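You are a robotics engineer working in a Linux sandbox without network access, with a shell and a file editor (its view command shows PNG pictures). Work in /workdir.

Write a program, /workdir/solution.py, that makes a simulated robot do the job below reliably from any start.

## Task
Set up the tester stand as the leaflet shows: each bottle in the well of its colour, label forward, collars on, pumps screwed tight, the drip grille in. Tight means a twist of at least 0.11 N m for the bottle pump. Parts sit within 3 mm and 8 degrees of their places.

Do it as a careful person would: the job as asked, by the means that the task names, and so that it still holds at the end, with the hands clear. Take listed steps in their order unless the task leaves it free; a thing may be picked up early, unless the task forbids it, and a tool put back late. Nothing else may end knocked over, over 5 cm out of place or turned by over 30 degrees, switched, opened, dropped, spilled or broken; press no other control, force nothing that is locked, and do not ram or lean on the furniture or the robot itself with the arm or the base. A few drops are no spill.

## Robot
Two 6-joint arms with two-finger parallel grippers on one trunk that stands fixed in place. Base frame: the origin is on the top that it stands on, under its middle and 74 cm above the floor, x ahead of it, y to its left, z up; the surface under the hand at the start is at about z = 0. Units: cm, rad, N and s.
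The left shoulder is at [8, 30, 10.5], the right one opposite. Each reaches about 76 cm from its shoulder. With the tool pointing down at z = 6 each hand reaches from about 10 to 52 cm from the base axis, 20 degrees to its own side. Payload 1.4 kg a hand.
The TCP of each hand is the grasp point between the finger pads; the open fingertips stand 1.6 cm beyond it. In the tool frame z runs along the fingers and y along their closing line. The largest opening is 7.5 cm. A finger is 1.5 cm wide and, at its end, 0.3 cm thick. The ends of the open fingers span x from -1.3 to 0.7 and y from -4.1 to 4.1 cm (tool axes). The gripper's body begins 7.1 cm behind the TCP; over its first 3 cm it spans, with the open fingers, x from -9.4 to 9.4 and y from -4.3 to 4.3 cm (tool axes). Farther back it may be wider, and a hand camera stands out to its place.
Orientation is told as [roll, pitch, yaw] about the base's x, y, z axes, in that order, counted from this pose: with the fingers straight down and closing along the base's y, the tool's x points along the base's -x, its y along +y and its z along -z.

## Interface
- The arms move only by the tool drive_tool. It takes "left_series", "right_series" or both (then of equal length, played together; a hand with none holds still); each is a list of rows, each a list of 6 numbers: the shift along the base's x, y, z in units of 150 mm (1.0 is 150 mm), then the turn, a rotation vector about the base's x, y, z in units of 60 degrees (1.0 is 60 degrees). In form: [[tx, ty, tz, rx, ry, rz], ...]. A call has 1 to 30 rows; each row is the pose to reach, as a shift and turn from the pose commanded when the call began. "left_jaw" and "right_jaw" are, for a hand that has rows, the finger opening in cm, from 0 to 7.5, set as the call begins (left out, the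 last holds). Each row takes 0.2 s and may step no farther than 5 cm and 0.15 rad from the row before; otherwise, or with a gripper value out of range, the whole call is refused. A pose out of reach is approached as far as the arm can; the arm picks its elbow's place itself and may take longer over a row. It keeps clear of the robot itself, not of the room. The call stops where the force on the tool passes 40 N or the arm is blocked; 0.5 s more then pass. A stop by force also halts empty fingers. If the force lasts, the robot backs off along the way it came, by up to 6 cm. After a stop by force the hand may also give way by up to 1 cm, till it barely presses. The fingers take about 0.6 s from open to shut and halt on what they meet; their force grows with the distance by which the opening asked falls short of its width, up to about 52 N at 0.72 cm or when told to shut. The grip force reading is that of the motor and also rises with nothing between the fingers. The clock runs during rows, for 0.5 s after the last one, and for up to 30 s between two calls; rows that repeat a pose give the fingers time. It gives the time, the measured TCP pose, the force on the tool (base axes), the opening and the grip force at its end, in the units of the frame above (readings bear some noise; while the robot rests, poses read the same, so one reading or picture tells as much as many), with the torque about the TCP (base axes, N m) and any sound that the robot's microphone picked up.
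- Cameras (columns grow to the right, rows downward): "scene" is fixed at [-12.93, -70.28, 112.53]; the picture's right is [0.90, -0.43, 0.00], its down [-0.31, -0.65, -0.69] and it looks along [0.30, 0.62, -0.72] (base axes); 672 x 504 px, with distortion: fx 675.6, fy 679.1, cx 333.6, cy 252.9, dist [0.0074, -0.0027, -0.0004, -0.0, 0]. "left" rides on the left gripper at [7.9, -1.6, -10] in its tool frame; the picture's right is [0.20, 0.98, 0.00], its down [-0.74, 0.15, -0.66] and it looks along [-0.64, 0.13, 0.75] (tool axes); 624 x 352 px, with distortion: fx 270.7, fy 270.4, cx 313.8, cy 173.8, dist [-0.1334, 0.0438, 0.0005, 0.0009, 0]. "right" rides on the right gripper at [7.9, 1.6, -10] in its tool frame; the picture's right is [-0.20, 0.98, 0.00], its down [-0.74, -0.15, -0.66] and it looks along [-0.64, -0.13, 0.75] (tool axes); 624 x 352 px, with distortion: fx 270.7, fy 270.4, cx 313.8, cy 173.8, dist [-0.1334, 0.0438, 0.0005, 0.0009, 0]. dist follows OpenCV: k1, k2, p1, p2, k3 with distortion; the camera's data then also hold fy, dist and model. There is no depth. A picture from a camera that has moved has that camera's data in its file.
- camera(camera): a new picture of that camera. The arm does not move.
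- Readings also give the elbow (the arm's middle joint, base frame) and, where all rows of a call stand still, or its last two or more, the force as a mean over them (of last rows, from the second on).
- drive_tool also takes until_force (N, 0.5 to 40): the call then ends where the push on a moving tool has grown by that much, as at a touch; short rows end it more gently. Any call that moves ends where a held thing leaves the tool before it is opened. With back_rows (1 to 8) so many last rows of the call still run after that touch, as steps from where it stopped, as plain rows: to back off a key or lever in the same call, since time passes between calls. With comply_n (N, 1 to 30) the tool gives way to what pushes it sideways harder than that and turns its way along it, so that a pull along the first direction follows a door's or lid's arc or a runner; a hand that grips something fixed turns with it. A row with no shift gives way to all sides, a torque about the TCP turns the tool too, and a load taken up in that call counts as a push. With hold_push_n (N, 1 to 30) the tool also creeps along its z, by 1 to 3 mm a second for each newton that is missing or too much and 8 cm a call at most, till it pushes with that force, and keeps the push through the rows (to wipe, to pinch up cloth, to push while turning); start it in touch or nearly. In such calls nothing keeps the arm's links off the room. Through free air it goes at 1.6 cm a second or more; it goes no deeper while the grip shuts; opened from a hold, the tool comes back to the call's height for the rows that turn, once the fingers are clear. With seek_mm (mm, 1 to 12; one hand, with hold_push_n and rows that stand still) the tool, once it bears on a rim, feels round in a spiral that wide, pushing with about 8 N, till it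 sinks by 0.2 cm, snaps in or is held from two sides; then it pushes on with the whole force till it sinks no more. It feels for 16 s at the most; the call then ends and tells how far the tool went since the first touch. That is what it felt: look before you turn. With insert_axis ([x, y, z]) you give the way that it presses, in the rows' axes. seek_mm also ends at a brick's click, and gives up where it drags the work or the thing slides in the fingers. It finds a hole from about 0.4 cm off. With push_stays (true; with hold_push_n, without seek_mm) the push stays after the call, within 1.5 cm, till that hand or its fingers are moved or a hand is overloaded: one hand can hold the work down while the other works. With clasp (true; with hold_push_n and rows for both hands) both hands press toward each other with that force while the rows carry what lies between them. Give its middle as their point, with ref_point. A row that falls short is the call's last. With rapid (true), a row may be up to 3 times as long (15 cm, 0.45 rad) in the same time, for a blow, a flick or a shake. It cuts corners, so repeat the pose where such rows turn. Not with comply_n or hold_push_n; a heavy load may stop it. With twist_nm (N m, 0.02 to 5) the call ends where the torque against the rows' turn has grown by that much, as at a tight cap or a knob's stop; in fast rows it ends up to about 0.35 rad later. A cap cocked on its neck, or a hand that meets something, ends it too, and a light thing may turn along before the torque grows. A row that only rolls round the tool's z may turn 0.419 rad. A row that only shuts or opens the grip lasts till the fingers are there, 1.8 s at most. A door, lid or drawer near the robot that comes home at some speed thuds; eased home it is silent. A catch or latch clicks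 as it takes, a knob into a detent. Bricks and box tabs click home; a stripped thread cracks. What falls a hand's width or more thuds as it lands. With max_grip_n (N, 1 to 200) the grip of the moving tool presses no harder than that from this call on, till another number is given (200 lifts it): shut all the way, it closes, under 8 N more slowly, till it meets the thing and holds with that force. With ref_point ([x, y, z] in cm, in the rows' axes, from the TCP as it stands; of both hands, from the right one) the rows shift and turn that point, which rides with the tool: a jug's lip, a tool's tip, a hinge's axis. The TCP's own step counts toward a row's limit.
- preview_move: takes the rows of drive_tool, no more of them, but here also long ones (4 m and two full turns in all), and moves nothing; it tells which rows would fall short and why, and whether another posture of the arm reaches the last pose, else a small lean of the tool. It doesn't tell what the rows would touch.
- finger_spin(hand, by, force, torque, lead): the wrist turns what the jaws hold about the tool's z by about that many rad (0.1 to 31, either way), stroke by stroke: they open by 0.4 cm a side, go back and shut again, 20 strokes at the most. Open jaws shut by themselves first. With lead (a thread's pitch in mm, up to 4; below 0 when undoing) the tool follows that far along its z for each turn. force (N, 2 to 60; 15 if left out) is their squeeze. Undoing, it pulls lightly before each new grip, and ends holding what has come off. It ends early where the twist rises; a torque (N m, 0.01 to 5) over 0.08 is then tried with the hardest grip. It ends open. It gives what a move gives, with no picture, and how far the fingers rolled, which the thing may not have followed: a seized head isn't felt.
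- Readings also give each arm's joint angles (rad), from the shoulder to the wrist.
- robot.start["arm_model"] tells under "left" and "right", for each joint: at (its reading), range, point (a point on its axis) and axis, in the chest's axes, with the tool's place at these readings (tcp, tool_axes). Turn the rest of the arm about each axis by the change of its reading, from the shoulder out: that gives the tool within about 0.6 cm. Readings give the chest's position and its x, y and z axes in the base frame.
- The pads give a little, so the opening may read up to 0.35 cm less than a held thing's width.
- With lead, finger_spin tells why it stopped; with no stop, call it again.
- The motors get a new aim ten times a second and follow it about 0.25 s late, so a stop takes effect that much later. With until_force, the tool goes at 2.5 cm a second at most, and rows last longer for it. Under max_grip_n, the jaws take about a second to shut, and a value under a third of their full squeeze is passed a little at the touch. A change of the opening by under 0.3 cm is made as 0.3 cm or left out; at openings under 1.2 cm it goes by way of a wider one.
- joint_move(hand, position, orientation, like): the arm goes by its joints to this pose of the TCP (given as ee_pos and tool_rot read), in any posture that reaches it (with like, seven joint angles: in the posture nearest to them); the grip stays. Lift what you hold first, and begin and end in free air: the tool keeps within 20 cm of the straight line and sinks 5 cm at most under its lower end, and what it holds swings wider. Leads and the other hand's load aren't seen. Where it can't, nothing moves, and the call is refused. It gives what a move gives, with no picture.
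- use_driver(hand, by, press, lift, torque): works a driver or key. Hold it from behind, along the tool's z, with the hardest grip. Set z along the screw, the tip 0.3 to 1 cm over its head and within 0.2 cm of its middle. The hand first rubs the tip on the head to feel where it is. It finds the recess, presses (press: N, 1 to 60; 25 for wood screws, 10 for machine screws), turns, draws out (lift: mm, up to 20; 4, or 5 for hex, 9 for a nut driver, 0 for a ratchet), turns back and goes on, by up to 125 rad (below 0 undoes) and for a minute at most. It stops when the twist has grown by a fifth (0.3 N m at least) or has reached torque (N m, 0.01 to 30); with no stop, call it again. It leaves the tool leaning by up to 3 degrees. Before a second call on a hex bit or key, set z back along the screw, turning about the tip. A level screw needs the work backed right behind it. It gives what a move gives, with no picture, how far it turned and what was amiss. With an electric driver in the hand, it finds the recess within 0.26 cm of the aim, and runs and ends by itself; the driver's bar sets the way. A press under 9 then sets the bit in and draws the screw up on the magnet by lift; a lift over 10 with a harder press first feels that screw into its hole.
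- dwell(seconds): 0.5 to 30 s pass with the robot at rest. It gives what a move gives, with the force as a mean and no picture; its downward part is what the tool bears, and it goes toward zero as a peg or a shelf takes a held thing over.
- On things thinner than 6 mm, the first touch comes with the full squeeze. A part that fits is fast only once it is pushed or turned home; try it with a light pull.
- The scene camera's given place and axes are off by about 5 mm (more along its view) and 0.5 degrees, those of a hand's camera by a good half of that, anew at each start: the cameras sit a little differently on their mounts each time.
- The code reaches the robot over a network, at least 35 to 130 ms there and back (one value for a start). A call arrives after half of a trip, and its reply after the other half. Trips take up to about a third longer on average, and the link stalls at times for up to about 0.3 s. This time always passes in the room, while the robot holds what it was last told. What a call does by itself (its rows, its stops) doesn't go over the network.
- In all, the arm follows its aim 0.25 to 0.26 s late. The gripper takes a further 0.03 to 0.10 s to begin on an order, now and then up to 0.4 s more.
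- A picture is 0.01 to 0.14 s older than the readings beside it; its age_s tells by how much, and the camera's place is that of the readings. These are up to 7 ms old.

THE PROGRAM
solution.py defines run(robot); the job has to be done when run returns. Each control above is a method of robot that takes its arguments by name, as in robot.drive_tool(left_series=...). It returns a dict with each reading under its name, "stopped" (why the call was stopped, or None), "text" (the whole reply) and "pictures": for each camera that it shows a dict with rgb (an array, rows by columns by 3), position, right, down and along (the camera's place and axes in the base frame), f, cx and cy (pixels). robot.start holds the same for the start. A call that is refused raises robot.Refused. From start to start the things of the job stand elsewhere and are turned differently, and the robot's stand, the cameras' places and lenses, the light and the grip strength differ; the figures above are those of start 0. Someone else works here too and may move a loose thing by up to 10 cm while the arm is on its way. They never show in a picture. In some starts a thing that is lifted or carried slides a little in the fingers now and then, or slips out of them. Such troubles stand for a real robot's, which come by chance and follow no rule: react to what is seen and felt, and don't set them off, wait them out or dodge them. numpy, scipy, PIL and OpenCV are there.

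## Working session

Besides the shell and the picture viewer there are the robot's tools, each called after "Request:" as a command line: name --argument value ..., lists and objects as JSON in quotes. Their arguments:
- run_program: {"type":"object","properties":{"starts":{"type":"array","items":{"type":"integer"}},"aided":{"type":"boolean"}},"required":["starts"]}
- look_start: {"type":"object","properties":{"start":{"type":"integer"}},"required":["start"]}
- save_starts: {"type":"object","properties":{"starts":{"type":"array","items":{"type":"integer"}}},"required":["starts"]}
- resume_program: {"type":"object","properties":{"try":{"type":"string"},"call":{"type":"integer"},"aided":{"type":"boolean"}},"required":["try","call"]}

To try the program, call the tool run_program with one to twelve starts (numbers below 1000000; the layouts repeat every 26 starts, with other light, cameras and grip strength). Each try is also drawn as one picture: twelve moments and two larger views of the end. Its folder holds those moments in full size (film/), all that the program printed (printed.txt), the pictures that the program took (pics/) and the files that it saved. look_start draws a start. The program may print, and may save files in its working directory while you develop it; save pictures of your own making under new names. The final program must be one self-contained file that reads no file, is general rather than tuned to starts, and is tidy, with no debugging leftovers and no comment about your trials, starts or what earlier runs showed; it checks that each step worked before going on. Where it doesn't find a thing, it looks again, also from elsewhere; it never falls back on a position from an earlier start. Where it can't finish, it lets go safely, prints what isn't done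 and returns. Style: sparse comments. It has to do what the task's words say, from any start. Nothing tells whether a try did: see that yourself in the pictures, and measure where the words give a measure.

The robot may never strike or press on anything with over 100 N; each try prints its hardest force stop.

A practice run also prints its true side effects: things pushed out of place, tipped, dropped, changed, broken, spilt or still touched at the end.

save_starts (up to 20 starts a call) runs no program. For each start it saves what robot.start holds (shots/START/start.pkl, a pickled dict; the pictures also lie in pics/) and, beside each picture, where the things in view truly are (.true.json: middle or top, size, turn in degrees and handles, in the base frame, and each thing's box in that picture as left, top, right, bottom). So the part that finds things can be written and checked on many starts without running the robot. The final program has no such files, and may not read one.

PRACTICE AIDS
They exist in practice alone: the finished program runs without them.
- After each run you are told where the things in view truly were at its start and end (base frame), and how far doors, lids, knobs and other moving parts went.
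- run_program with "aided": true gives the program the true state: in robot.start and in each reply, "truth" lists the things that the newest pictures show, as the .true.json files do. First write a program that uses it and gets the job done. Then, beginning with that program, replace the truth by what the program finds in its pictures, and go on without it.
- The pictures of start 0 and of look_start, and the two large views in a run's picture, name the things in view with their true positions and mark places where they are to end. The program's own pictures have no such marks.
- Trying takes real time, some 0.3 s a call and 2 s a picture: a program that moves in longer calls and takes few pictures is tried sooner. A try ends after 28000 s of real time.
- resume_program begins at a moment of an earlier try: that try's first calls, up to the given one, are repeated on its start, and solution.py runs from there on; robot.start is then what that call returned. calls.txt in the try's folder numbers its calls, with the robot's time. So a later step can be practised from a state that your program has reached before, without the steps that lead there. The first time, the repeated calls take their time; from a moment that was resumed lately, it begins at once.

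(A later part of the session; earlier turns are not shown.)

```bash
cd /workdir/dev; cat p7.py
```

```text
# ---------------------------------------------------------------- keeping track of the things

JITTER = np.diag(np.square([0.25, 0.25, 0.18, 0.012, 0.012, 0.02]))


class Lookout(Rig):
    """Finds the things, and finds them again when they have moved. A thing is sure once it was seen well from near."""

    def __init__(self, robot):
        super().__init__(robot)
        self.random, self.blanks = np.random.default_rng(0), {}
        self.tags = np.zeros((4, 4))
        self.firsts = [self.develop(hand, robot.start["pictures"][hand]) for hand in HANDS]
        self.cells, self.scanned, self.bare = np.zeros((0, 3)), np.zeros(0), 0.0

    def of_kind(self, kind, colour=None):
        return [thing for thing in self.things if isinstance(thing, kind) and colour in (None, thing.colour)]

    def missing(self):
        wanted = [(Bottle, colour, 1) for colour in COLOURS] + [(Collar, None, 4), (Pump, None, 4), (Grille, None, 1)]
        return [(kind, colour) for kind, colour, count in wanted if sum(t.sure for t in self.of_kind(kind, colour)) < count]

    def on_table(self, points):
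        """Whether points lie on the table round the stand, where an arm can get at them."""
        x, y, _ = carry(inv(self.stand.pose), points).T
        out = np.min([norm(points[:, :2] - base[:2]) for base in BASES.values()], 0)
        return (np.abs(x + 4) < 60) & (np.abs(y + 4) < 34) & (out > 7) & (out < 80) & (norm(points[:, :2]) > 6)

    def is_bare(self, points):
        """Whether the table itself has been seen all round under points."""
        bare = cv2.erode(cv2.morphologyEx(self.bare, cv2.MORPH_CLOSE, np.ones((5, 5))), np.ones((7, 7)))
        return sample(bare, (points[..., :2] - AREA[0])[..., ::-1]) > 0.7

    def floors(self, picture, uv, z):
        """The points seen at a pixel that are z above the table or above the stand's top."""
        spots = [picture.on_level(uv, z + level)[0] for level in (0, Stand.TOP)]
        low, high = [(np.abs(point(inv(self.stand.pose), p)[:2]) < (Stand.LENGTH, Stand.DEPTH)).all() for p in spots]
        return spots[1:] if low else spots if high else spots[:1]

    def in_view(self, picture, thing):
        marks = carry(thing.pose, thing.skin)
        return np.mean(picture.shows(picture.project(marks)) & ~self.covers(thing).block(picture.pose[:3, 3], marks))

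    def unexplained(self, picture, kind):
        mask = picture.hidden.copy()
        clouds = [corners(s) for t in self.standing() if t.sure and isinstance(t, (kind, Leaflet)) for s in t.solids()]
        clouds += [corners(s) for arm in self.arms.values() if arm.load for s in arm.load.solids(arm.tool @ arm.grip)]
        if kind in (Bottle, Collar):
            clouds.append(carry(self.stand.pose, grid([-15, 15], [-0.9, 0.2], [Stand.TOP])))
            if point(inv(self.stand.pose), picture.pose[:3, 3])[1] < -Stand.DEPTH:
                clouds.append(carry(self.stand.pose, grid([-16, 16], [-Stand.DEPTH], [0, Stand.TOP])))
        for cloud in clouds:
            picture.hide(cloud, 2, mask)
        return mask < 0.5

    def candidates(self, picture, kind, colour):
        """Things of one kind, fitted to what is still unexplained in the picture."""
        covers = self.covers()
        for starts, spread in GUESSES[kind](picture, self.unexplained(picture, kind), colour, self.floors):
            thing = kind(starts[0], colour)
            if self.on_table(thing.centre[None])[0] and self.in_view(picture, thing) > 0.15:
                fit = fit_thing(thing, picture, starts, spread, 1.8 if kind is Bottle else 0.9, covers)
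                thing.pose, thing.spread = fit.pose, fit.covariance
                thing.merit = fit.quality ** 2 * fit.share * thing.odds(fit.pose) * min(picture.scale(thing.centre), 14)
                if fit.quality > (0.2 if kind is Grille else 0.38) and fit.support > 6:
                    yield thing, fit

    def judge(self, thing, fit, picture):
        """Reads a bottle's label or a pump's spout, and tells whether the picture leaves no doubt about the thing."""
        scale = picture.scale(thing.centre)
        if isinstance(thing, Pump) and scale > 11 and fit.quality > 0.4:
            apart = [t for t in self.of_kind(Pump) if t.sure and norm(t.centre - thing.centre) > 2.5]
            turn = spout_turn(picture, thing.pose, apart)
            if abs(turn) > 0.35:
                other = Fit(thing.draw, thing.pose @ flat(0, 0, turn), [picture], thing.spread + JITTER, (3, 2, 2),
                            covers=self.covers(thing))
                if other.support * thing.odds(other.pose) > (fit.support + 5) * thing.odds(thing.pose):
                    thing.pose = other.pose
        if isinstance(thing, Bottle) and scale > 6.5 and fit.quality > 0.5:
            thing.label += label_evidence(picture, thing, self.covers(thing))
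            if thing.label < 0:
                thing.pose, thing.label = thing.pose @ flat(0, 0, PI), -thing.label
        if isinstance(thing, Grille):
            return (fit.quality > 0.55 and fit.share > 0.4 and scale > 7
                    and count_slots(picture, thing.pose, self.covers(thing)) == 0)
        eased = 0.04 * min(len(thing.views), 3)
        return (fit.quality > 0.58 - eased and fit.share > 0.6 - 1.5 * eased and scale > 9 - 12 * eased
                and (thing.ready or len(thing.views) > 2))

    def discover(self, picture, kind, colour):
        found = sorted(self.candidates(picture, kind, colour), key=lambda item: -item[0].merit)
        stale = [old for old in self.of_kind(kind, colour) if not old.sure]
        apart = {Grille: 15.0, Bottle: 5.0}.get(kind, 2.8)
        for thing, fit in found:
            rivals = [old for old in self.of_kind(kind, colour) if norm(old.centre - thing.centre) < apart]
            if any(old not in stale for old in rivals):
                continue
            stale = [old for old in stale if old not in rivals]
            for old in rivals:
                if isinstance(thing, Bottle) and old.pose[:3, 0] @ thing.pose[:3, 0] < 0:
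                    thing.pose = thing.pose @ flat(0, 0, PI)
                thing.views, thing.tried = old.views, old.tried
                thing.failures, thing.stuck, thing.raked = old.failures, old.stuck, old.raked
                thing.label = old.label * (abs(old.pose[:3, 0] @ thing.pose[:3, 0]) > 0.85)
            thing.sure = self.judge(thing, fit, picture) and (kind, colour) in self.missing()
            if thing.sure or all(thing.merit > 0.8 * old.merit for old in rivals):
                self.things = [old for old in self.things if old not in rivals] + [thing]
        for old in stale:
            if picture.camera != "scene" and picture.scale(old.centre) > 6 and self.in_view(picture, old) > 0.7:
                old.merit *= 0.3
        keep = (kind, colour) in self.missing()
        self.things = [t for t in self.things if t.sure or t not in self.of_kind(kind, colour) or (keep and t.merit > 0.15)]

    def refit(self, thing, picture, slack=1.0):
        """Fits a known thing anew; None where the picture shows too little of it."""
        if self.in_view(picture, thing) < 0.2:
            return None
        starts = [thing.pose] + ([align_grille(picture, thing.pose, 0.6)] if isinstance(thing, Grille) else [])
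        fit = fit_thing(thing, picture, starts, thing.spread + slack ** 2 * JITTER, 0.5 + 0.3 * slack,
                        self.covers(thing), thing.pose)
        return fit if fit.share > 0.2 and fit.expected > 10 else None

    def check(self, thing, picture):
        """Follows a sure thing in a new picture; tells whether it was seen where it should be."""
        scale = picture.scale(thing.centre)
        if picture.camera == "scene":
            fit = self.refit(thing, picture, 2.0) if self.calibration.count("scene") else None
        else:
            fit = self.refit(thing, picture) if scale > 7 else None
        if fit is None:
            return False
        if fit.quality > 0.42 and fit.strain < 5:
            if scale > 8 and picture.camera != "scene" and fit.share > 0.3:
                thing.pose, thing.spread = fit.pose, fit.covariance
                self.judge(thing, fit, picture)
            return True
        if fit.share > 0.5 and (scale > 9 or fit.quality < (0.03 if isinstance(thing, Grille) else 0.2)):
            self.doubt(thing)
        return False

    def doubt(self, thing):
        """The thing may have moved: it is looked for anew, beginning round its last place."""
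        thing.sure, thing.seated, thing.merit, thing.label, thing.views = False, False, 1.5, 0.0, []
        self.scanned *= np.where(norm(self.cells - thing.centre) < 16, 0.0, 0.8)

    def notice(self, picture):
        """Brings all that is known up to date with a picture; gives the things that it confirms."""
        confirmed = [t for t in self.standing(self.stand, *self.fixtures)
                     if t.sure and not t.seated and self.check(t, picture)]
        for kind, colour in self.missing():
            self.discover(picture, kind, colour)
        certain = [t for t in self.loose() if t.sure]
        self.things = [t for t in self.things if t.sure or self.gaps(t, t.pose[None], certain)[0] > -1]
        eye = picture.pose[:3, 3]
        seen = picture.shows(picture.project(self.cells)) & ~self.covers().block(eye, self.cells)
        sharpness = np.minimum(picture.scale(self.cells) * np.sqrt(np.abs(unit(eye - self.cells)[:, 2])) / 7, 1)
        self.scanned = np.maximum(self.scanned, seen * sharpness * (0.6 if picture.camera == "scene" else 1))
        xs, ys, uv = from_above(picture, 1.0, 0.0)
        hidden = self.covers().block(eye, grid(xs, ys, [0])).reshape(uv.shape[:2]) | ~picture.shows(uv)
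        self.bare = np.maximum(self.bare, sample(picture.mask("table"), uv) * ~hidden, dtype=np.float32)
        if picture.camera != "scene":
            self.follow_fixtures(picture)
        return confirmed

    def follow_fixtures(self, picture):
        """The leaflet stands loose; the rack is bolted down, but seems a little off where the arm is."""
        leaflet, rack = self.fixtures[:2]
        if picture.scale(leaflet.centre) > 5:
            fit = fit_thing(leaflet, picture, [leaflet.pose], leaflet.spread + JITTER * 0.2,
                            1.8 + leaflet.spread[0, 0] / 2, self.covers(leaflet))
            if fit.quality > 0.45 and fit.support > 15:
                leaflet.pose, leaflet.spread = flat(*fit.pose[:2, 3], yaw_of(fit.pose)), fit.covariance + JITTER * 0.5
        rack.pose = self.stand.pose @ Rack.BESIDE_STAND
        if picture.scale(rack.centre) > 9:
            fit = fit_thing(rack, picture, [rack.pose], rack.SPREAD, 1.0, self.covers(rack))
            if fit.quality > 0.55 and fit.support > 25 and fit.strain < 3.5:
                rack.pose = fit.pose

    def best_view(self, arms, points, gain, avoid=()):
        """The arm and posture whose picture gains most; gain(scales, directions) rates each point from each posture."""
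        options = []
        for arm in arms:
            pool, blank = self.pools[arm.hand], self.blanks[arm.hand]
            pool = pool[self.random.random(len(pool)) < min(1.0, 150 / len(points) + 0.2)]
            cameras = forward(arm.hand, pool) @ self.calibration.mount(arm.hand)
            local = carry(inv(cameras), points)
            scales = blank.focal[0] / norm(local) * blank.shows(blank.lens(local))
            directions = unit(cameras[:, None, :3, 3] - points)
            effort = 1 + travel(arm.q, pool) / 45 + 0.25 * (not self.other(arm).parked)
            for q in avoid:
                effort *= 1 + 3 * np.exp(-0.5 * (norm(pool - q) / 0.7) ** 2)
            gains = gain(scales, directions) / effort[:, None]
            best = np.argsort(-gains.sum(1))[:90]
            best = best[self.room(arm).clearance(pool[best], arm.balls(7.5)) > 2.3][:25]
            options += [(gains[k], cameras[k, :3, 3], arm, pool[k]) for k in best]
        covers = Covers([s for t in self.standing() if t.sure and not isinstance(t, Collar) for s in t.solids()])
        worth = [gains[~covers.block(eye, points)].sum() for gains, eye, _, _ in options]
        if not options or max(worth) <= 0:
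            raise Trouble("no free place to look from")
        return options[int(np.argmax(worth))][2:]

    def look_for(self, kinds):
        """One more picture, from where it helps most with unsure things of these kinds and with unseen table."""
        lacking = [(kind, colour) for kind, colour in self.missing() if kind in kinds]
        unsure = [t for t in self.things if not t.sure and (type(t), t.colour) in lacking]
        unsure = sorted(unsure, key=lambda t: -t.merit * 0.6 ** len(t.views))[:14]
        marks = [carry(t.pose, t.skin[np.linspace(0, len(t.skin) - 1, 6).astype(int)] * 1.15) + 0.4 * EZ for t in unsure]
        if self.scanned.mean() > 0.85:
            self.scanned *= 0.4

        def gain(scales, directions):
            gains = np.zeros(scales.shape)
            for k, thing in enumerate(unsure):
                own = slice(6 * k, 6 * k + 6)
                way = directions[:, own].mean(1)
                appeal = min(thing.merit, 2.0) * 0.6 ** len(thing.views) * (0.3 + (scales[:, own] > 0).mean(1) ** 3)
                for earlier in thing.views:
                    appeal = appeal * np.minimum(0.15 + angle_between(way, earlier), 1)
                if isinstance(thing, Bottle):
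                    appeal = appeal * (0.3 + np.minimum(1.4 * np.abs(way @ thing.pose[:3, 1]), 0.7))
                if isinstance(thing, Grille):
                    appeal = appeal * np.clip(2 * way @ thing.pose[:3, 2], 0.05, 1)
                gains[:, own] = appeal[:, None] * np.clip((scales[:, own] - 5) / 6, 0, 1) ** 2
            rest = slice(6 * len(unsure), None)
            sharpness = np.minimum(scales[:, rest] * np.sqrt(np.abs(directions[:, rest, 2])) / 7, 1)
            gains[:, rest] = 0.06 * np.maximum(sharpness - self.scanned, 0) * (1.2 - self.scanned)
            return gains

        arm, q = self.best_view(self.arms.values(), np.concatenate(marks + [self.cells]), gain)
        self.go(arm, q, 7.5)
        picture = self.look(arm.hand)
        for thing in unsure:
            if picture.scale(thing.centre) > 6 and picture.shows(picture.project(thing.centre)):
                thing.views.append(unit(picture.pose[:3, 3] - thing.centre))
        self.notice(picture)

    def search(self, *kinds, pictures=30):
        """Looks round until all things of these kinds are sure."""
        for _ in range(pictures):
            if not any(kind in kinds for kind, _ in self.missing()):
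                return True
            self.look_for(kinds)
        return False

    def find_stand(self):
        """Goes by the scene camera, the arms swung out of its view; where the stand stays hidden, by the hands' own."""
        fits, pictures = [], list(self.firsts)
        for arm in self.arms.values():
            arm.glide([self.resting(arm, 0.0)], jaw=7.5)
        for swings in ((0.8, 0.8), (1.6, 1.6), (0.0, 0.0), (1.6, -0.5), (-0.5, 1.6), (0.8, 0.8)):
            for arm, swing in sorted(zip(self.arms.values(), swings), key=lambda item: -item[1]):
                arm.glide([self.resting(arm, swing)])
                arm.parked = swing == 0.8
            fits.append(spot_stand(self.look("scene")))
            if fits[-1].quality > 0.42 and fits[-1].share > 0.8:
                break
            pictures += [self.look(hand) for hand, swing in zip(HANDS, swings) if swing <= 0]
        if max(fit.quality * fit.share for fit in fits) < 0.2:
            fits = [fit for fit in map(spot_stand, pictures) if fit.quality > 0.55 and fit.share > 0.25]
        if not fits:
            raise Trouble("the stand is not in sight")
        place = max(fits, key=lambda fit: fit.quality * fit.share).pose
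        self.stand = Stand(flat(*place[:2, 3], yaw_of(place)))
        self.stand.sure, self.calibration.origin = True, self.stand.pose

    def read_tags(self, picture):
        """Notes the colours of the tags in front of the wells; the wells get theirs once three are plain."""
        uv = picture.project(carry(self.stand.pose, Stand.TAGS[:, None] + grid([-1.5, -0.5, 0.5, 1.5], [0], [0])))
        self.tags += [(sample(picture.mask(colour), uv) * picture.shows(uv)).mean(1) for colour in COLOURS]
        order = max(itertools.permutations(range(4)), key=lambda order: self.tags[order, range(4)].sum())
        if (self.tags[order, range(4)] > 0.6 * self.tags.sum(0) + 0.2).sum() >= 3:
            self.stand.colours = [COLOURS[k] for k in order]

    def get_bearings(self):
        """Finds the stand and what is round it, and learns how the cameras sit on the hands."""
        self.find_stand()
        for hand, first in zip(HANDS, self.firsts):
            blank = self.blanks[hand] = self.develop(hand, self.robot.camera(camera=hand)["pictures"][hand])
            self.calibration.see_fingers(hand, [first, blank])
            blank.hidden, blank.pose = np.zeros_like(blank.hidden), self.calibration.mount(hand)
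            blank.hidden[:8], blank.hidden[290:], blank.hidden[:, :10], blank.hidden[:, -10:] = 1, 1, 1, 1
            for cloud in finger_clouds(7.5):
                blank.hide(cloud, 8)
        cells = grid(*(np.arange(*ends, 3.5) for ends in AREA.T), [1.2])
        scene, at = self.look("scene"), self.stand.pose
        leaflet, rack = Leaflet(at), Rack(at @ Rack.BESIDE_STAND)
        starts = [at @ flat(x, y, 0.03) for x in np.arange(-14, 23, 4) for y in (27, 30, 33)]
        leaflet.pose = fit_thing(leaflet, scene, starts, (3, 2, 0.1, 0.003, 0.003, 0.08), 3).pose
        wall = Wall(at @ flat(0, max((inv(at) @ leaflet.pose)[1, 3], 30) + 11))
        self.fixtures = [leaflet, rack, wall, Cartons(at @ Cartons.BESIDE_STAND)]
        for fixture in self.fixtures:
            fixture.sure = True
        inside = np.min([distance_to(s, cells) for t in self.fixtures for s in t.solids()], 0) < 0.5
        cells[distance_to(self.stand.solids()[0], cells) < 0, 2] += Stand.TOP
        self.cells = cells[self.on_table(cells) & ~inside]
        self.scanned = np.zeros(len(self.cells))
        self.notice(scene)

    def calibrate_both(self):
        for arm in sorted(self.arms.values(), key=lambda arm: norm(BASES[arm.hand] - self.stand.pose[:3, 3])):
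            self.calibrate(arm)
        if "tag" in self.stand.colours or min(map(self.calibration.count, HANDS)) < 2:
            raise Trouble("the stand and the colours of its wells can't be made out")

    def calibrate(self, arm):
        marks = np.r_[Stand.TAGS, Stand.TAGS, grid([-16, 16], [-6, 6], [Stand.TOP])] + 0.3 * EZ
        visited = []
        while len(visited) < 8 and (self.calibration.count(arm.hand) < 4 or "tag" in self.stand.colours):
            _, q = self.best_view([arm], carry(self.stand.pose, marks), lambda scales, directions: np.minimum(scales, 11)
                                  * np.minimum(directions[..., 2], 0.7), visited)
            visited.append(q)
            self.go(arm, q, 7.5)
            picture = self.look(arm.hand)
            if self.calibration.count(arm.hand):
                self.notice(picture)
                self.read_tags(picture)
            if len(visited) == 2:
                self.notice(self.look("scene"))
```

```bash
cd /workdir/dev; cat p8.py
```

```text
# ---------------------------------------------------------------- planning moves

# grip is the tool's pose in the thing's frame, target the thing's pose in the stand's frame
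Move = namedtuple("Move", "cost thing arm grip opening width target final")
LIFT, HOP, RAKE = 3.5 * EZ, 3.0, 12.0
# things are put down only well within the table's edges: this part of it, in the stand's frame
WORKPLACE = np.array([(-48, -31), (46, 24)])


def outward(arm, thing):
    return math.atan2(*(thing.centre - BASES[arm.hand])[1::-1])


def stations(thing, tools, rise):
    """The tool at the thing, backed off it, and lifting it."""
    return np.array([tools, tools @ pose((0, 0, -thing.BACK)), shifted(tools, rise)])


def reach(arm, thing, tools, rise):
    """The postures at the stations, and what it costs to be so near the joints' ends."""
    q, margin = arm.solve(stations(thing, tools, rise))
    margin = np.where(np.abs(q - q[0]).max((0, -1)) < 1.0, margin.min(0), -1)
    cost = 0.12 / np.maximum(margin, 0.01) + 0.3 * np.maximum(np.abs(q[0, ..., 4]) - 0.9, 0)
    return q, np.where(margin > 0.05, cost, np.inf)


def tightness(room, q, opening, leeway):
    """What it costs to have so little room at the stations, and something between the camera and the fingers."""
    balls, gap = gripper_balls(room.hand, opening), np.full(q.shape[1], FAR)
    for postures in (q[0], q[1], (q[0] + q[1]) / 2, q[2], (q[0] + q[2]) / 2):
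        free = gap > 0.1
        gap[free] = np.minimum(gap[free], room.clearance(postures[free], balls, 0.75) + leeway[free])
    sight = np.linspace(balls[-1] * (1, 1, 1, 0.5), (0, 0, 4.5, 0), 8)[1:-2]
    blind = room.gaps(moved_balls(forward(room.hand, q[1]), sight)) < 0
    return np.where(gap > 0.1, 0.8 / np.clip(gap, 0.1, 1.5) - 0.53 + 3 * blind, np.inf)


def chain_costs(costs, stops, taking, lying, holding):
    """The least costs, from given ones on, of having a thing lie at each place and of having it in each hold."""
    for _ in range(3):
        holding = np.minimum(holding, (lying[:, None] + costs).min(0) + taking)
        lying = np.minimum(lying, (holding + costs).min(1) + stops)
    return lying, holding


class Planner(Lookout):
    """Chooses arms and grips, and spots on the table where a thing is put down to be taken anew."""

    def holder(self, thing):
        return next((arm for arm in self.arms.values() if arm.load is thing), None)

    def spots(self, thing, count):
        """Free places on the bare table, and what each costs for being near other things."""
        cells = self.cells[self.random.integers(len(self.cells), size=6 * count)]
        cells = cells + self.random.uniform(-1.7, 1.7, cells.shape)
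        holder = self.holder(thing)
        rests = np.r_[thing.rests(), [thing.laid_down()]] if holder and holder.setbacks > 5 else thing.rests()
        rests = self.random.choice(rests, len(cells))
        places = hinge(2, self.random.uniform(-PI, PI, len(cells)), cells * (1, 1, 0)) @ rests
        points = carry(places, thing.skin[::1 + len(thing.skin) // 16])
        local = carry(inv(self.stand.pose), points)[..., :2]
        out = np.array([norm(points[..., :2] - base[:2]) for base in (*BASES.values(), MAST[0])])
        reaches = out[:2].mean(2).min(0)
        keep = np.flatnonzero(self.is_bare(points).all(1) & (out.min((0, 2)) > 11) & (reaches < 54)
                              & ((local > WORKPLACE[0]) & (local < WORKPLACE[1])).all((1, 2)))[:3 * count]
        gaps = self.gaps(thing, places[keep], self.standing(thing))
        costs = 0.8 * (FAR - gaps) + 0.15 * np.maximum(reaches[keep] - 42, 0)
        for other in self.loose(thing):
            costs += 4 * other.hindered * (norm(places[keep, :3, 3] - other.centre) < 19)
        if holder and holder.setbacks > 2:
            costs += 0.2 * norm(places[keep, :2, 3] - holder.tool[:2, 3])
        return places[keep][gaps > 1.2][:count], costs[gaps > 1.2][:count]

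    def evolve(self, low, high, rate):
        """Tries many sets of numbers within bounds and varies the best; gives those in order, with their ratings."""
        tries = self.random.uniform(low, high, (40000, len(low)))
        for blur in (0.05, 0.04, 0.03, 0.02, 0.015, 0.01, 0):
            worth = rate(tries)
            order = np.argsort(-worth)[:30]
            best, worth = tries[order], worth[order]
            tries = np.repeat(best, 20, 0)
            tries = np.clip(tries + self.random.normal(0, blur, tries.shape) * (high - low), low, high)
        return best, worth

    def odd_grips(self, thing, arm, shaft):
        """A few grips round a shaft, from whatever side leaves the hand most room."""
        room, itself = self.room(arm, thing, alone=True), Room(None, [thing], [])
        balls = gripper_balls(arm.hand, shaft.opening)
        room.ground, rise = self.level(thing), self.way_out(thing)

        def own_gaps(tries):
            tools, squared = (thing.pose @ round_shaft(shaft, *(tries * (1, 1, 1, askew)).T) for askew in (1, 0))
            sweeps = [moved_balls(tools @ pose(-back * EZ), balls) for back in (0, 1.5, 3)]
            shut = moved_balls(squared, finger_balls(shaft.width + 0.5))
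            return np.min([itself.gaps(sweep) for sweep in sweeps + [shut]], 0)

        def rate(tries):
            q, costs = reach(arm, thing, thing.pose @ round_shaft(shaft, *tries.T), rise)
            keep, worth = np.flatnonzero(np.isfinite(costs))[:1000], np.full(len(tries), -np.inf)
            worth[keep] = np.min([room.clearance(postures, balls, 0.75) for postures in q[:, keep]], 0).clip(max=1)
            clash = np.minimum(own_gaps(tries[keep]) - 0.2, 0)
            worth[keep] += 4 * clash - 0.6 * np.abs(tries[keep, 3]) - 0.05 * costs[keep]
            return worth

        best, worth = self.evolve(*np.array([(0, -4, -3.3, -0.55), (shaft.length, 4, 3.3, 0.55)]), rate)
        best = best[np.isfinite(worth) & (own_gaps(best) > 0.08)][:3]
        return Grips(round_shaft(shaft, *best.T),
                     *(np.full(len(best), value) for value in (shaft.width, shaft.opening, 7.0)))

    def rake_for(self, thing, arm):
        """The tool's pose with the shut fingers' tips just over a thing's far edge, and the shift that draws it nearer."""
        room, balls, others = self.room(arm, thing, alone=True), gripper_balls(arm.hand, 0), self.standing(thing)
        away, outline = outward(arm, thing), corners(thing.solids()[0]) - thing.centre

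        def strokes(turn, lean, roll, way):
            axes, back = leaning(away + turn, lean) @ rot(np.outer(roll, EZ)), rot(np.outer(away + way, EZ)) @ EX
            past = np.quantile(back @ outline.T, 0.75, axis=1, keepdims=True) + 0.8
            return pose(thing.top + past * back - axes @ (0, 0, 1.5), axes), -RAKE * back

        def rate(tries):
            tools, shifts = strokes(*tries.T)
            path = [shifted(tools, share * shifts - 0.5 * EZ) for share in (0, 0.25, 0.5, 0.75, 1)]
            q, margin = arm.solve(np.array(path + [shifted(tools, 0.25 * shifts + LIFT), shifted(tools, -1.3 * EZ)]))
            keep, worth = np.flatnonzero(margin.min(0) > 0.05)[:1000], np.full(len(tries), -np.inf)
            hand = np.min([room.clearance(postures, balls, 0.75) for postures in q[:-1, keep]], 0)
            load = np.min([self.gaps(thing, shifted(thing.pose, share * shifts[keep]), others)
                           for share in (0.3, 0.5, 0.7, 1)], 0)
            leeway = np.minimum(3 * margin.min(0)[keep], 0.3)
            worth[keep] = np.interp(hand, (-9, 0.2, 1), (-18, 0.4, 0.8)) + np.minimum(load, 0.7) + leeway
            return worth - 1.5 * tries[:, 1] - 0.6 * tries[:, 3] ** 2

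        best, worth = self.evolve(*np.array([(-1.2, 0.6, -2, -1.2), (1.2, 1.3, 2, 1.2)]), rate)
        if worth[0] < -2.8 - 2 * thing.daring:
            raise Trouble(f"the {thing} is out of reach")
        return [each[0] for each in strokes(*best[:1].T)]

    def catches(self, thing, grips):
        """Whether each grip would catch another thing between the fingers as well."""
        room, gaps = Room(None, self.loose(thing), []), np.zeros(len(grips.width))
        for width in set(grips.width):
            own = grips.width == width
            gaps[own] = room.gaps(moved_balls(thing.pose @ grips.tool[own], finger_balls(max(width - 1, 0))))
        return gaps < -0.05 - thing.daring

    def first_move(self, thing, grips, seats, spots, spot_costs, aside):
        """The first move of the cheapest chain to a seat; room for the hand is checked only where a good chain needs it."""
        holder, arms = self.holder(thing), list(self.arms.values())
        if holder:
            grips = joined(with_openings(inv(holder.grip)[None], holder.width, np.zeros(1)), grips)
        places, count = np.r_[[thing.pose], seats, spots], len(grips.cost)
        sizes = 1, len(seats), len(spots)
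        rises = np.repeat([self.way_out(thing), thing.hover * EZ, LIFT], sizes, 0)[:, None]
        tools = shifted(places, np.outer(np.repeat([0, 0.3, 0], sizes), EZ))[:, None] @ grips.tool
        q, costs = zip(*(reach(arm, thing, tools, rises) for arm in arms))
        q, costs = np.concatenate(q, 2), np.concatenate(costs, 1)
        costs[1:1 + len(seats)] += np.tile(thing.seat_costs(grips.tool), 2)
        repeats = np.zeros((2, count))
        for arm, tool in thing.tried:
            repeats[arms.index(arm)] += np.exp(-norm(displacement(tool, tools[0]) / np.repeat([3, 0.4], 3)) ** 2)
        costs[0] += np.where((repeats < 2.3) & ~self.catches(thing, grips), 4 * repeats, np.inf).ravel()
        rooms = [self.room(arm, thing, alone=True) for arm in arms]
        taking = np.tile(HOP + grips.cost, 2)
        stops = np.r_[np.inf, np.full(len(seats), np.inf), spot_costs]
        start, held = np.repeat([np.inf if holder else 0, np.inf, np.inf], sizes), np.full(2 * count, np.inf)
        if holder:
            held[arms.index(holder) * count + np.arange(2)] = grips.cost[:2]
        ends = np.repeat([np.inf, 0, 20 if aside else np.inf], sizes)
        known = np.isinf(costs)
        for _ in range(60):
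            before, into = chain_costs(costs, stops, taking, start, held)
            after, onward = chain_costs(costs, stops, taking, ends, np.full(2 * count, np.inf))
            after[1:1 + len(seats)] = np.inf if aside else 0
            first = held if holder else costs[0] + taking
            totals = first + costs + after[:, None]
            i, j = np.unravel_index(totals.argmin(), totals.shape)
            if np.isinf(totals[i, j]):
                return None
            through = costs + np.minimum(before[:, None] + onward, into + after[:, None])
            through[0, j] = through[i, j] = 0
            through[known] = np.inf
            if through.min() > totals[i, j] + 1e-6 or (known[[0, i], j].all() and i <= len(seats)):
                break
            cheapest = np.argsort(through, axis=None)[:min(150, np.isfinite(through).sum())]
            rows, holds = np.unravel_index(cheapest, costs.shape)
            known[rows, holds] = True
            for side, opening in set(zip(holds // count, grips.opening[holds % count])):
                own = (holds // count == side) & (grips.opening[holds % count] == opening)
                for level, daring, part in ((self.level(thing), thing.daring, own & (rows == 0)),
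                                            (0.0, 0.0, own & (rows > 0))):
                    rooms[side].ground = level
                    costs[rows[part], holds[part]] += tightness(rooms[side], q[:, rows[part], holds[part]], opening,
                                                                daring + 0.35 * np.isfinite(held[holds[part]]))
        else:
            return None
        grip = [column[j % count] for column in (grips.tool, grips.opening, grips.width)]
        return Move(totals[i, j], thing, arms[j // count], *grip, inv(self.stand.pose) @ places[i], i <= len(seats))

    def level(self, thing):
        """The table's height as the pictures of a thing on it give it."""
        return min(carry(thing.pose, thing.skin)[:, 2].min(), 0.0)

    def way_out(self, thing):
        """The shift that brings the thing free: upward, or sideways from under the rack."""
        if isinstance(thing, Pump) and thing.tilt < 0.5 and thing.pose[2, 3] > 6:
            return thing.hover * EZ
        inward = min(((base - thing.centre) * (1, 1, 0) for base in BASES.values()), key=norm)
        lift = LIFT + unit(inward) * np.clip(0.2 * (norm(inward) - 60), 0, 1.2)
        if self.gaps(thing, shifted(thing.pose, lift)[None], self.fixtures)[0] > -0.7:
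            return lift
        shifts = np.concatenate([circle(radius, 0.5, 24) for radius in range(2, 12)])
        places = shifted(thing.pose, shifts)
        gaps = (np.minimum(self.gaps(thing, places, self.fixtures), 0.7)
                + np.minimum(self.gaps(thing, places, self.standing(thing)), 0))
        return shifts[np.argmax(gaps - 0.1 * norm(shifts))]

    def brushed(self, move, margin):
        """The loose things that the arm comes so near to at the ends of a move."""
        thing, hand = move.thing, move.arm.hand
        tools = np.r_[stations(thing, thing.pose @ move.grip, self.way_out(thing)),
                      [self.stand.pose @ move.target @ move.grip]]
        balls = arm_balls(hand, move.arm.solve(tools[:3 + move.final])[0], gripper_balls(hand, move.opening))
        return [other for other in self.loose(thing) if Room(hand, [other], []).gaps(balls).min() < margin]

    def plan(self, thing, seats, aside=False):
        """A move that brings the thing to one of the seats or nearer to it; aside, only to a spot where it can wait."""
        others = self.loose(thing)
        if not aside:
            seats = seats[self.gaps(thing, seats, others) > 0.25]
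        if not len(seats):
            return None
        grips, holder = thing.grips(), self.holder(thing)
        move = None if aside else self.first_move(thing, grips, seats, seats[:0], [], aside)
        for last in (False, True):
            if last and not move and not holder and thing.failures and thing.SHAFTS and not thing.remote:
                grips = joined(grips, *(self.odd_grips(thing, arm, shaft) for arm in self.arms.values()
                                        for shaft in thing.SHAFTS))
                aside = True
            if move is None or (move.final and move.cost > (6 if holder else 6 + HOP)):
                move = self.first_move(thing, grips, seats, *self.spots(thing, 110000 // len(grips.cost)), aside) or move
        if move and not holder:
            covered = self.gaps(thing, shifted(thing.pose, np.outer([1.0, 2.0, 3.0], EZ)), others).min() < -0.1
            move = move._replace(cost=move.cost + 6 * covered + 2 * thing.failures)
        return move
```

```bash
cd /workdir/dev; cat p9.py pa.py
```

```text
# ---------------------------------------------------------------- taking things and putting them in place

# where an opening is tried for, in units of its play: along the camera's view, and across it
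BESIDE = ((0, 0), (0, 0), (-1, 0), (1, 0), (-2, 0), (2, 0), (0, 1), (0, -1))


def levelled(place, axes):
    """The place, turned about the vertical so that it matches those axes best."""
    match = axes[:2, :2] @ place[:2, :2].T
    return turned(place, math.atan2(match[1, 0] - match[0, 1], np.trace(match)) * EZ, place[:3, 3])


class Hands(Planner):
    def back_off(self, arm, distance):
        """Draws the hand back along its fingers, or as nearly so as the arm can."""
        inward = unit((BASES[arm.hand] - arm.tool[:3, 3]) * (1, 1, 0))
        ways = unit(-arm.tool[:3, 2] + np.array([0 * EZ, 0.5 * EZ, 0.4 * inward, -0.4 * inward, 2 * EZ]))
        tools = shifted(arm.tool, distance * np.r_[ways, 0.6 * ways])
        margins = arm.solve(inv(arm.error) @ tools)[1]
        arm.line(tools[np.minimum(margins, 0.01).argmax()], exact=False)

    def edge_away(self, arm):
        """Takes an arm that is hemmed in a little way toward more room."""
        room, count = self.room(arm), 200
        shifts = self.random.normal(0, 1.1, (count, 3)) + self.random.uniform(0, 3, (count, 2)) @ [EZ, -arm.tool[:3, 2]]
        leans = pose(axes=rot(self.random.normal(0, 0.07, (count, 3))))
        q, margin = arm.solve(inv(arm.error) @ shifted(arm.tool @ leans, shifts))
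        gaps = np.array([room.clearance(arm.q + share * (q - arm.q), arm.balls(), 0.5) for share in np.linspace(0, 1, 6)])
        unfit = (margin < 0) | (travel(arm.q, q) > 6)
        worth = gaps[-1] + 5 * (gaps.min(0) - gaps[0]) + 3 * np.minimum(margin, 0.2) - 99 * unfit
        if worth.max() > gaps[0, 0]:
            arm.glide([q[worth.argmax()]], 0.3)

    def watch(self, arm, picture):
        """Makes sure that the load lies in the hand as it did; one that has slid badly is to be put down and retaken."""
        grip = arm.grip
        self.see_load(arm, picture)
        slid = step_between(grip, arm.grip)
        if norm(slid[:3]) > 0.8 or norm(slid[3:5]) > 0.15 or abs(slid[5]) > 0.3:
            arm.setbacks += 2 * (norm(slid[3:5]) > 0.2 if isinstance(arm.load, Pump) else norm(slid[:3]) > 1.5)
            raise Trouble(f"the {arm.load} has slid in the fingers")

    def has_risen(self, bottle, picture, rise):
        """Whether a seated bottle and its collar are rather seen that much above their seats."""
        parts = [part for part in self.seated((Bottle, Collar)) if norm((part.pose - bottle.pose)[:2, 3]) < 2]
        spread = 0.25, 0.25, 0.15, 0.03, 0.03, 0.02
        still, risen = (sum(Fit(part.draw, shifted(part.pose, up * EZ), [picture], spread, (6, 4, 2),
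                                covers=self.covers(*parts)).support for part in parts) for up in (0, rise))
        return risen > 1.2 * still + 5

    def withdraw(self, arm, shift):
        """Tells whether the load came away by that shift; a pump that has caught in its thread is lowered again."""
        for bottle in self.seated(Bottle):
            if isinstance(arm.load, Pump) and norm((arm.tool @ arm.grip)[:3, 3] - point(bottle.pose, Pump.REST * EZ)) < 1.2:
                arm.line(shifted(arm.tool, 1.3 * EZ), 4)
                if self.has_risen(bottle, self.look(arm.hand), 1.3):
                    arm.line(shifted(arm.tool, -1.5 * EZ), 3, free=False)
                    return False
                shift = np.maximum(shift[2] - 1.3, 0) * EZ
        arm.line(shifted(arm.tool, shift), 6)
        return True

    def approach(self, move):
        """Brings the open fingers round the thing, looking at it twice on the way."""
        arm, thing = move.arm, move.thing
        self.go(arm, arm.solve(stations(thing, thing.pose @ move.grip, LIFT)[1])[0], move.opening)
        for back in (1.8, 0):
            planned = thing.pose
            if thing not in self.notice(self.look(arm.hand)) and not (thing.sure and (thing.failures > 1 or not back)):
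                raise Trouble(f"the {thing} is not seen where it was")
            room, tool = self.room(arm, thing), thing.pose @ move.grip
            room.ground = self.level(thing) - 0.2
            q = arm.solve(inv(arm.error) @ tool[None])[0]
            if thing.pose[:3, 0] @ planned[:3, 0] < 0.9 and not isinstance(thing, Collar):
                raise Trouble(f"the {thing} lies otherwise than it seemed")
            if (arm.solve(tool)[1] < 0.01
                    or room.clearance(q, gripper_balls(arm.hand, move.opening), 1)[0] < -0.05 - thing.daring):
                raise Trouble(f"the {thing} can't be taken as planned")
            arm.line(tool @ pose((0, 0, -back)), 6 if back else 3.5)
        arm.settle(tool, 0.25, weights=(1, 1, 1.5))
        if norm(point(arm.tool, PADS) - point(tool, PADS)) > 0.7:
            thing.tried += 2 * [(arm, tool)]
            self.back_off(arm, thing.BACK)
            raise Trouble(f"the {arm.hand} hand doesn't get to the {thing}")

    def release(self, arm, opening):
        back = arm.load.BACK
        arm.let_go(opening)
        self.back_off(arm, back)

    def pick(self, move):
        arm, thing = move.arm, move.thing
        thing.tried.append((arm, thing.pose @ move.grip))
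        self.approach(move)
        grip = inv(arm.tool) @ thing.pose
        arm.jaws(0, thing.SQUEEZE)
        arm.load, arm.grip, arm.span, arm.sharp, arm.setbacks = thing, squeezed(thing, grip), arm.width, 0.8, 0
        arm.seized = arm.grip
        if not max(move.width - 0.45, 0.12) < arm.span < move.width + 0.45:
            self.release(arm, move.opening)
            self.doubt(thing)
            raise Trouble(f"the fingers closed to {arm.span:.1f} cm on the {thing}")
        if self.withdraw(arm, self.way_out(thing)):
            self.watch(arm, self.look(arm.hand))
        else:
            thing.seated = True
            self.release(arm, move.opening)

    def rake(self, thing):
        """Draws a thing that no grip reaches nearer, under the tips of the shut fingers."""
        arm = min(self.arms.values(), key=lambda arm: norm(thing.centre - BASES[arm.hand]))
        thing.raked += 1
        (tool, shift), top = self.rake_for(thing, arm), thing.top
        self.go(arm, arm.solve(shifted(tool, 0.25 * shift + LIFT))[0], 0)
        self.notice(self.look(arm.hand))
        if not thing.sure or norm(thing.top - top) > 1.5:
            raise Trouble(f"the {thing} is not seen where it was")
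        tool = shifted(tool, thing.top - top)
        arm.line(shifted(tool, EZ), 5, exact=False)
        shares = np.r_[np.zeros(6), np.linspace(0, 1, 22)]
        depths = np.r_[np.linspace(-0.6, 1.3, 6), np.linspace(1.5, 2.1, 3), np.full(19, 2.1)]
        self.doubt(thing)
        arm.follow(arm.solve(inv(arm.error) @ shifted(tool, np.outer(shares, shift) - np.outer(depths, EZ)))[0], free=False)
        thing.pose = shifted(thing.pose, shift)
        arm.line(shifted(arm.tool, LIFT), exact=False)

    def height(self, arm, seat):
        return (arm.tool @ arm.grip - seat)[2, 3]

    def hover(self, arm, target, bottle, height, within):
        """Holds the load that high over its target, as the hand's camera sees both; gives the target in the base frame."""
        thing = arm.load
        on_neck = isinstance(thing, Pump) and height < 4
        lowest = (circle(1.2, 0, 4) if bottle and height < 4
                  else thing.skin[thing.skin[:, 2] < thing.skin[:, 2].min() + 0.01])
        for k in range(4):
            picture = self.look(arm.hand, bottle)
            if not on_neck:
                self.watch(arm, picture)
            seat = levelled(self.stand.pose @ target, arm.tool @ arm.grip) if bottle else self.stand.pose @ target
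            tool, marks = shifted(seat, height * EZ) @ inv(arm.grip), carry(arm.grip, np.r_[lowest, [4 * EZ]])
            if arm.miss(tool, marks) < within * (1 + 0.25 * k):
                break
            arm.settle(tool, 0.7 * within, marks)
        if arm.miss(tool, marks) > 1.0:
            arm.setbacks += 1
            raise Trouble(f"the {thing} is held up over its seat")
        return seat

    def sink(self, arm, seat, height):
        """Lowers the load step by step, with a light push where it sticks; tells whether it got there."""
        start = self.height(arm, seat)
        for level in np.linspace(start, height, 2 + int(max(start - height, 0) / 1.5))[1:]:
            for push in (0, 0.6):
                arm.line(shifted(seat, (level - push) * EZ) @ inv(arm.grip), 3, free=False)
                behind = self.height(arm, seat) - max(level, 0)
                if not 0.35 < behind < 0.95:
                    break
            if behind > 0.42:
                return False
        return True

    def pass_gate(self, arm, target, bottle, gate):
        """Takes the load through one opening; where it is held up, lifts it and tries beside."""
        along = unit(-arm.tool[:3, 0] * (1, 1, 0) + arm.tool[:3, 2] * (1, 1, 0)) @ self.stand.pose[:3, :3]
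        seat = levelled(self.stand.pose @ target, arm.tool @ arm.grip) if bottle else self.stand.pose @ target
        for ahead, across in BESIDE:
            q = arm.solve(shifted(seat, 0.3 * EZ)[None] @ inv(arm.grip))[0]
            if self.room(arm, alone=True).clearance(q, gripper_balls(arm.hand, arm.width), 0.75)[0] < -0.4:
                arm.setbacks += 1
                raise Trouble(f"the hand has no room to put the {arm.load} in as it is held")
            arm.line(shifted(seat, (gate.entry + 0.5) * EZ) @ inv(arm.grip), 4)
            offset = gate.play * (ahead * along + across * np.cross(EZ, along))
            seat = self.hover(arm, shifted(target, offset), bottle, gate.entry + 0.4, 0.5 * gate.play)
            if (self.sink(arm, seat, gate.inside)
                    or not self.withdraw(arm, (gate.entry + 0.5 - self.height(arm, seat)) * EZ)):
                return seat
        arm.setbacks += 2
        raise Trouble(f"the {arm.load} doesn't go in")

    def insert(self, arm, target, bottle):
        """Takes the load to its seat, or else straight out again."""
        thing, seat = arm.load, self.stand.pose @ target
        try:
            for gate in thing.GATES:
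                seat = self.pass_gate(arm, target, bottle, gate)
            if gate.inside > thing.RELEASE + 0.2:
                self.sink(arm, seat, thing.RELEASE)
        except Trouble:
            if self.withdraw(arm, max(thing.hover - self.height(arm, seat), 0) * EZ):
                raise
        return levelled(self.stand.pose @ target, arm.tool @ arm.grip) if bottle else self.stand.pose @ target

    def put(self, move, bottle):
        """Brings the load to the move's target, a seat or a spot on the table, and lets it go there."""
        arm, thing = move.arm, move.thing
        above = shifted(self.stand.pose @ move.target, thing.hover * EZ if move.final else LIFT)
        tilt = max(thing.tilt, angle_between(above[:3, 2], EZ), 0.2) + 0.3
        upright = (arm.grip[:3, 2], tilt) if isinstance(thing, Bottle) else None
        self.go(arm, arm.solve(above @ inv(arm.grip))[0], upright=upright)
        picture = self.look(arm.hand, bottle)
        self.watch(arm, picture)
        if move.final:
            place = self.insert(arm, move.target, bottle)
        else:
            self.notice(picture)
            place = self.stand.pose @ move.target
            if self.gaps(thing, place[None], self.standing())[0] < 0.5:
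                raise Trouble(f"the spot for the {thing} is taken")
            self.sink(arm, place, -0.7)
            arm.line(shifted(arm.tool, 0.1 * EZ), 3, free=False)
        thing.pose, thing.spread, thing.tried = place, np.diag(np.square(thing.SPREAD)) / 8, []
        self.release(arm, move.opening)
        return self.look(arm.hand, bottle)


# ---------------------------------------------------------------- screwing the pumps down

YAW_STEP, LEANS, WIDE = 5 * DEG, np.arange(0, 46, 5) * DEG, 7.3
# the grip in N, the rad a row, and the twist in N m that ends the stroke
Stroke = namedtuple("Stroke", "squeeze pace twist")
RUNNING, TIGHTENING, UNDOING = Stroke(25, 0.11, 0.15), Stroke(45, 0.035, 0.25), Stroke(45, 0.07, 0.3)


def over_head(pump, yaws, leans, lift=0.0):
    """Tool poses that have the pump's head between the pads, from above."""
    yaws, leans = np.broadcast_arrays(np.atleast_1d(yaws), leans)
    return shifted(pinching(leaning(yaws, leans), 0 * yaws, 2.35 + lift), point(pump.pose, 3 * EZ) - 3 * EZ)


def heading(arm, thing):
    """The tool's yaw, counted on from the way that the arm points."""
    return outward(arm, thing) + wrap(math.atan2(-arm.tool[0, 1], arm.tool[1, 1]) - outward(arm, thing))


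class Fitter(Hands):
    def see_pump(self, arm, pump, bottle, rolled=0.0):
        """Looks at a pump on its bottle, after the fingers have rolled that far, and counts how far it has been wound."""
        picture, before = self.look(arm.hand, bottle), yaw_of(pump.pose)
        pump.pose = levelled(bottle.pose @ pose((Pump.REST - 0.3) * EZ), pump.pose @ flat(0, 0, rolled))

        def fit():
            return Fit(pump.draw, pump.pose, [picture], (0.3, 0.3, 0.4, 0.02, 0.02, 0.02), (10, 6, 3, 2),
                       covers=self.covers(pump))

        rough = fit()
        if rough.quality > 0.3:
            pump.pose = rough.pose @ flat(0, 0, spout_turn(picture, rough.pose, set(self.of_kind(Pump)) - {pump}))
        surplus = wrap(yaw_of(pump.pose) - before - 0.92 * rolled)
        pump.wound -= 0.92 * rolled + surplus * (abs(surplus) < 0.7)
        if rough.quality <= 0.3:
            raise Trouble("the pump is not seen on its bottle")
        pump.pose = levelled(fit().pose, pump.pose)

    def room_round(self, arm, pump, bottle, q):
        return self.room(arm, pump, bottle, alone=True).clearance(q, gripper_balls(arm.hand, WIDE))

    def stroke_for(self, arm, pump, bottle, turn):
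        """The most of that turn that one stroke can give, the fingers clear of the spout: turn, first yaw, lean."""
        middle = outward(arm, pump)
        leans, yaws = grid(LEANS, middle - np.sign(turn) * np.arange(-28, 29) * YAW_STEP).T
        tools = over_head(pump, yaws, leans)
        q, margin = arm.solve(np.array([tools, shifted(tools, 0.6 * EZ)]))
        free = margin.min(0) > 0.04
        free[free] = self.room_round(arm, pump, bottle, q[0, free]) > 0.25
        free = free.reshape(len(LEANS), -1)
        runs = np.zeros(free.shape)
        for k in range(1, runs.shape[1]):
            runs[:, k] = (runs[:, k - 1] + YAW_STEP) * free[:, k] * free[:, k - 1]
        gaps = pump.spout_gaps(inv(pump.pose) @ tools, 2.7)
        lengths = np.minimum(runs.ravel(), min(abs(turn), 3.3)) * (gaps > 0.25)
        k = np.argmax((lengths > 0) + lengths - 0.5 * leans + 0.3 * np.minimum(gaps, 0.6)
                      - 0.02 * np.abs(yaws - middle + 0.5 * np.sign(turn) * lengths))
        return np.sign(turn) * lengths[k], yaws[k], leans[k]

    def straddle(self, arm, pump, bottle, yaw, lean):
        """Brings the open fingers round the pump's head, at that yaw and lean."""
        if norm(point(arm.tool, PADS) - point(pump.pose, 3 * EZ)) < 1.5:
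            now = np.array([heading(arm, pump), angle_between(arm.tool[:3, 2], -EZ)])
            shares = np.linspace(0, 1, 3 + int(norm((yaw, lean) - now) / 0.13))[1:]
            tools = over_head(pump, *(now + np.outer(shares, (yaw, lean) - now)).T, 0.3 * (shares < 1))
            path, margin = arm.solve(inv(arm.error) @ tools)
            if margin.min() > 0 and self.room_round(arm, pump, bottle, path).min() > 0:
                return arm.follow(path)
            self.back_off(arm, 3)
        q, margin = arm.solve(over_head(pump, yaw, lean + np.arange(5) * 0.12, 2.6))
        self.go(arm, q[np.minimum(margin, self.room_round(arm, pump, bottle, q) / 4).clip(max=0.06).argmax()], WIDE)
        self.see_pump(arm, pump, bottle)
        arm.line(over_head(pump, yaw, lean)[0], 4)

    def turn_pump(self, arm, pump, bottle, turn, stroke):
        """Gives the pump one stroke of at most that turn; tells whether the twist ended it."""
        turn, yaw, lean = self.stroke_for(arm, pump, bottle, turn)
        if not turn:
            raise Trouble(f"the {arm.hand} hand can't turn the pump")
        self.straddle(arm, pump, bottle, yaw, lean)
        self.see_pump(arm, pump, bottle)
        if pump.spout_gaps(inv(pump.pose) @ over_head(pump, yaw, lean), 2.7)[0] < 0.05:
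            return False
        arm.settle(over_head(pump, yaw, lean)[0], 0.2)
        arm.jaws(0, stroke.squeeze)
        axis, stopped = point(pump.pose, 3 * EZ), None
        if abs(arm.width - 2.7) < 0.3:
            tools = [shifted(turned(arm.tool, angle * EZ, axis), max(angle / (1 if turn < 0 else 20), -0.3) * EZ)
                     for angle in np.linspace(0, turn, 2 + int(abs(turn) / stroke.pace))[1:]]
            stopped = arm.send(arm.lead(arm.solve(inv(arm.error) @ np.array(tools))[0])[0], twist_nm=stroke.twist)
        rolled, held = heading(arm, pump) - yaw, abs(arm.width - 2.7) < 0.3
        arm.let_go(WIDE)
        self.see_pump(arm, pump, bottle, rolled)
        return held and "torque" in (stopped or "")

    def screw(self, pump, bottle):
        """Runs the pump down its thread and tightens it; one that binds early is turned back, to be begun anew."""
        arm = max(self.arms.values(), key=lambda arm: np.dot(self.stroke_for(arm, pump, bottle, -PI), (-1, 0, -1))
                  - 0.4 * arm.parked + self.random.uniform(0, pump.failures))
        stops = 0
        for _ in range(24):
            left = Pump.THREAD - pump.wound
            firm = abs(left) < 0.6 or (stops > 0 and (left < 0.3 * Pump.THREAD or pump.begun_anew))
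            turn = 0.9 if firm else left - 0.3 if left > 0 else PI
            stopped = self.turn_pump(arm, pump, bottle, -turn, TIGHTENING if firm else RUNNING)
            stops = stops + 1 if stopped else 0
            pump.tight = firm and stops > (1 if abs(Pump.THREAD - pump.wound) < 0.3 else 3)
            if pump.tight or stops > 3 or pump.wound > Pump.THREAD + 3 * PI:
                break
        for _ in range(5 if stops > 3 and not pump.tight else 0):
            if pump.wound > 0.3:
                self.turn_pump(arm, pump, bottle, pump.wound, UNDOING)
            pump.begun_anew = True
        self.back_off(arm, 3)
        if pump.wound > Pump.THREAD + 3 * PI and not pump.tight:
            pump.seated, pump.wound = False, 0.0
        if not pump.tight:
            raise Trouble("the pump doesn't run down its thread")
```

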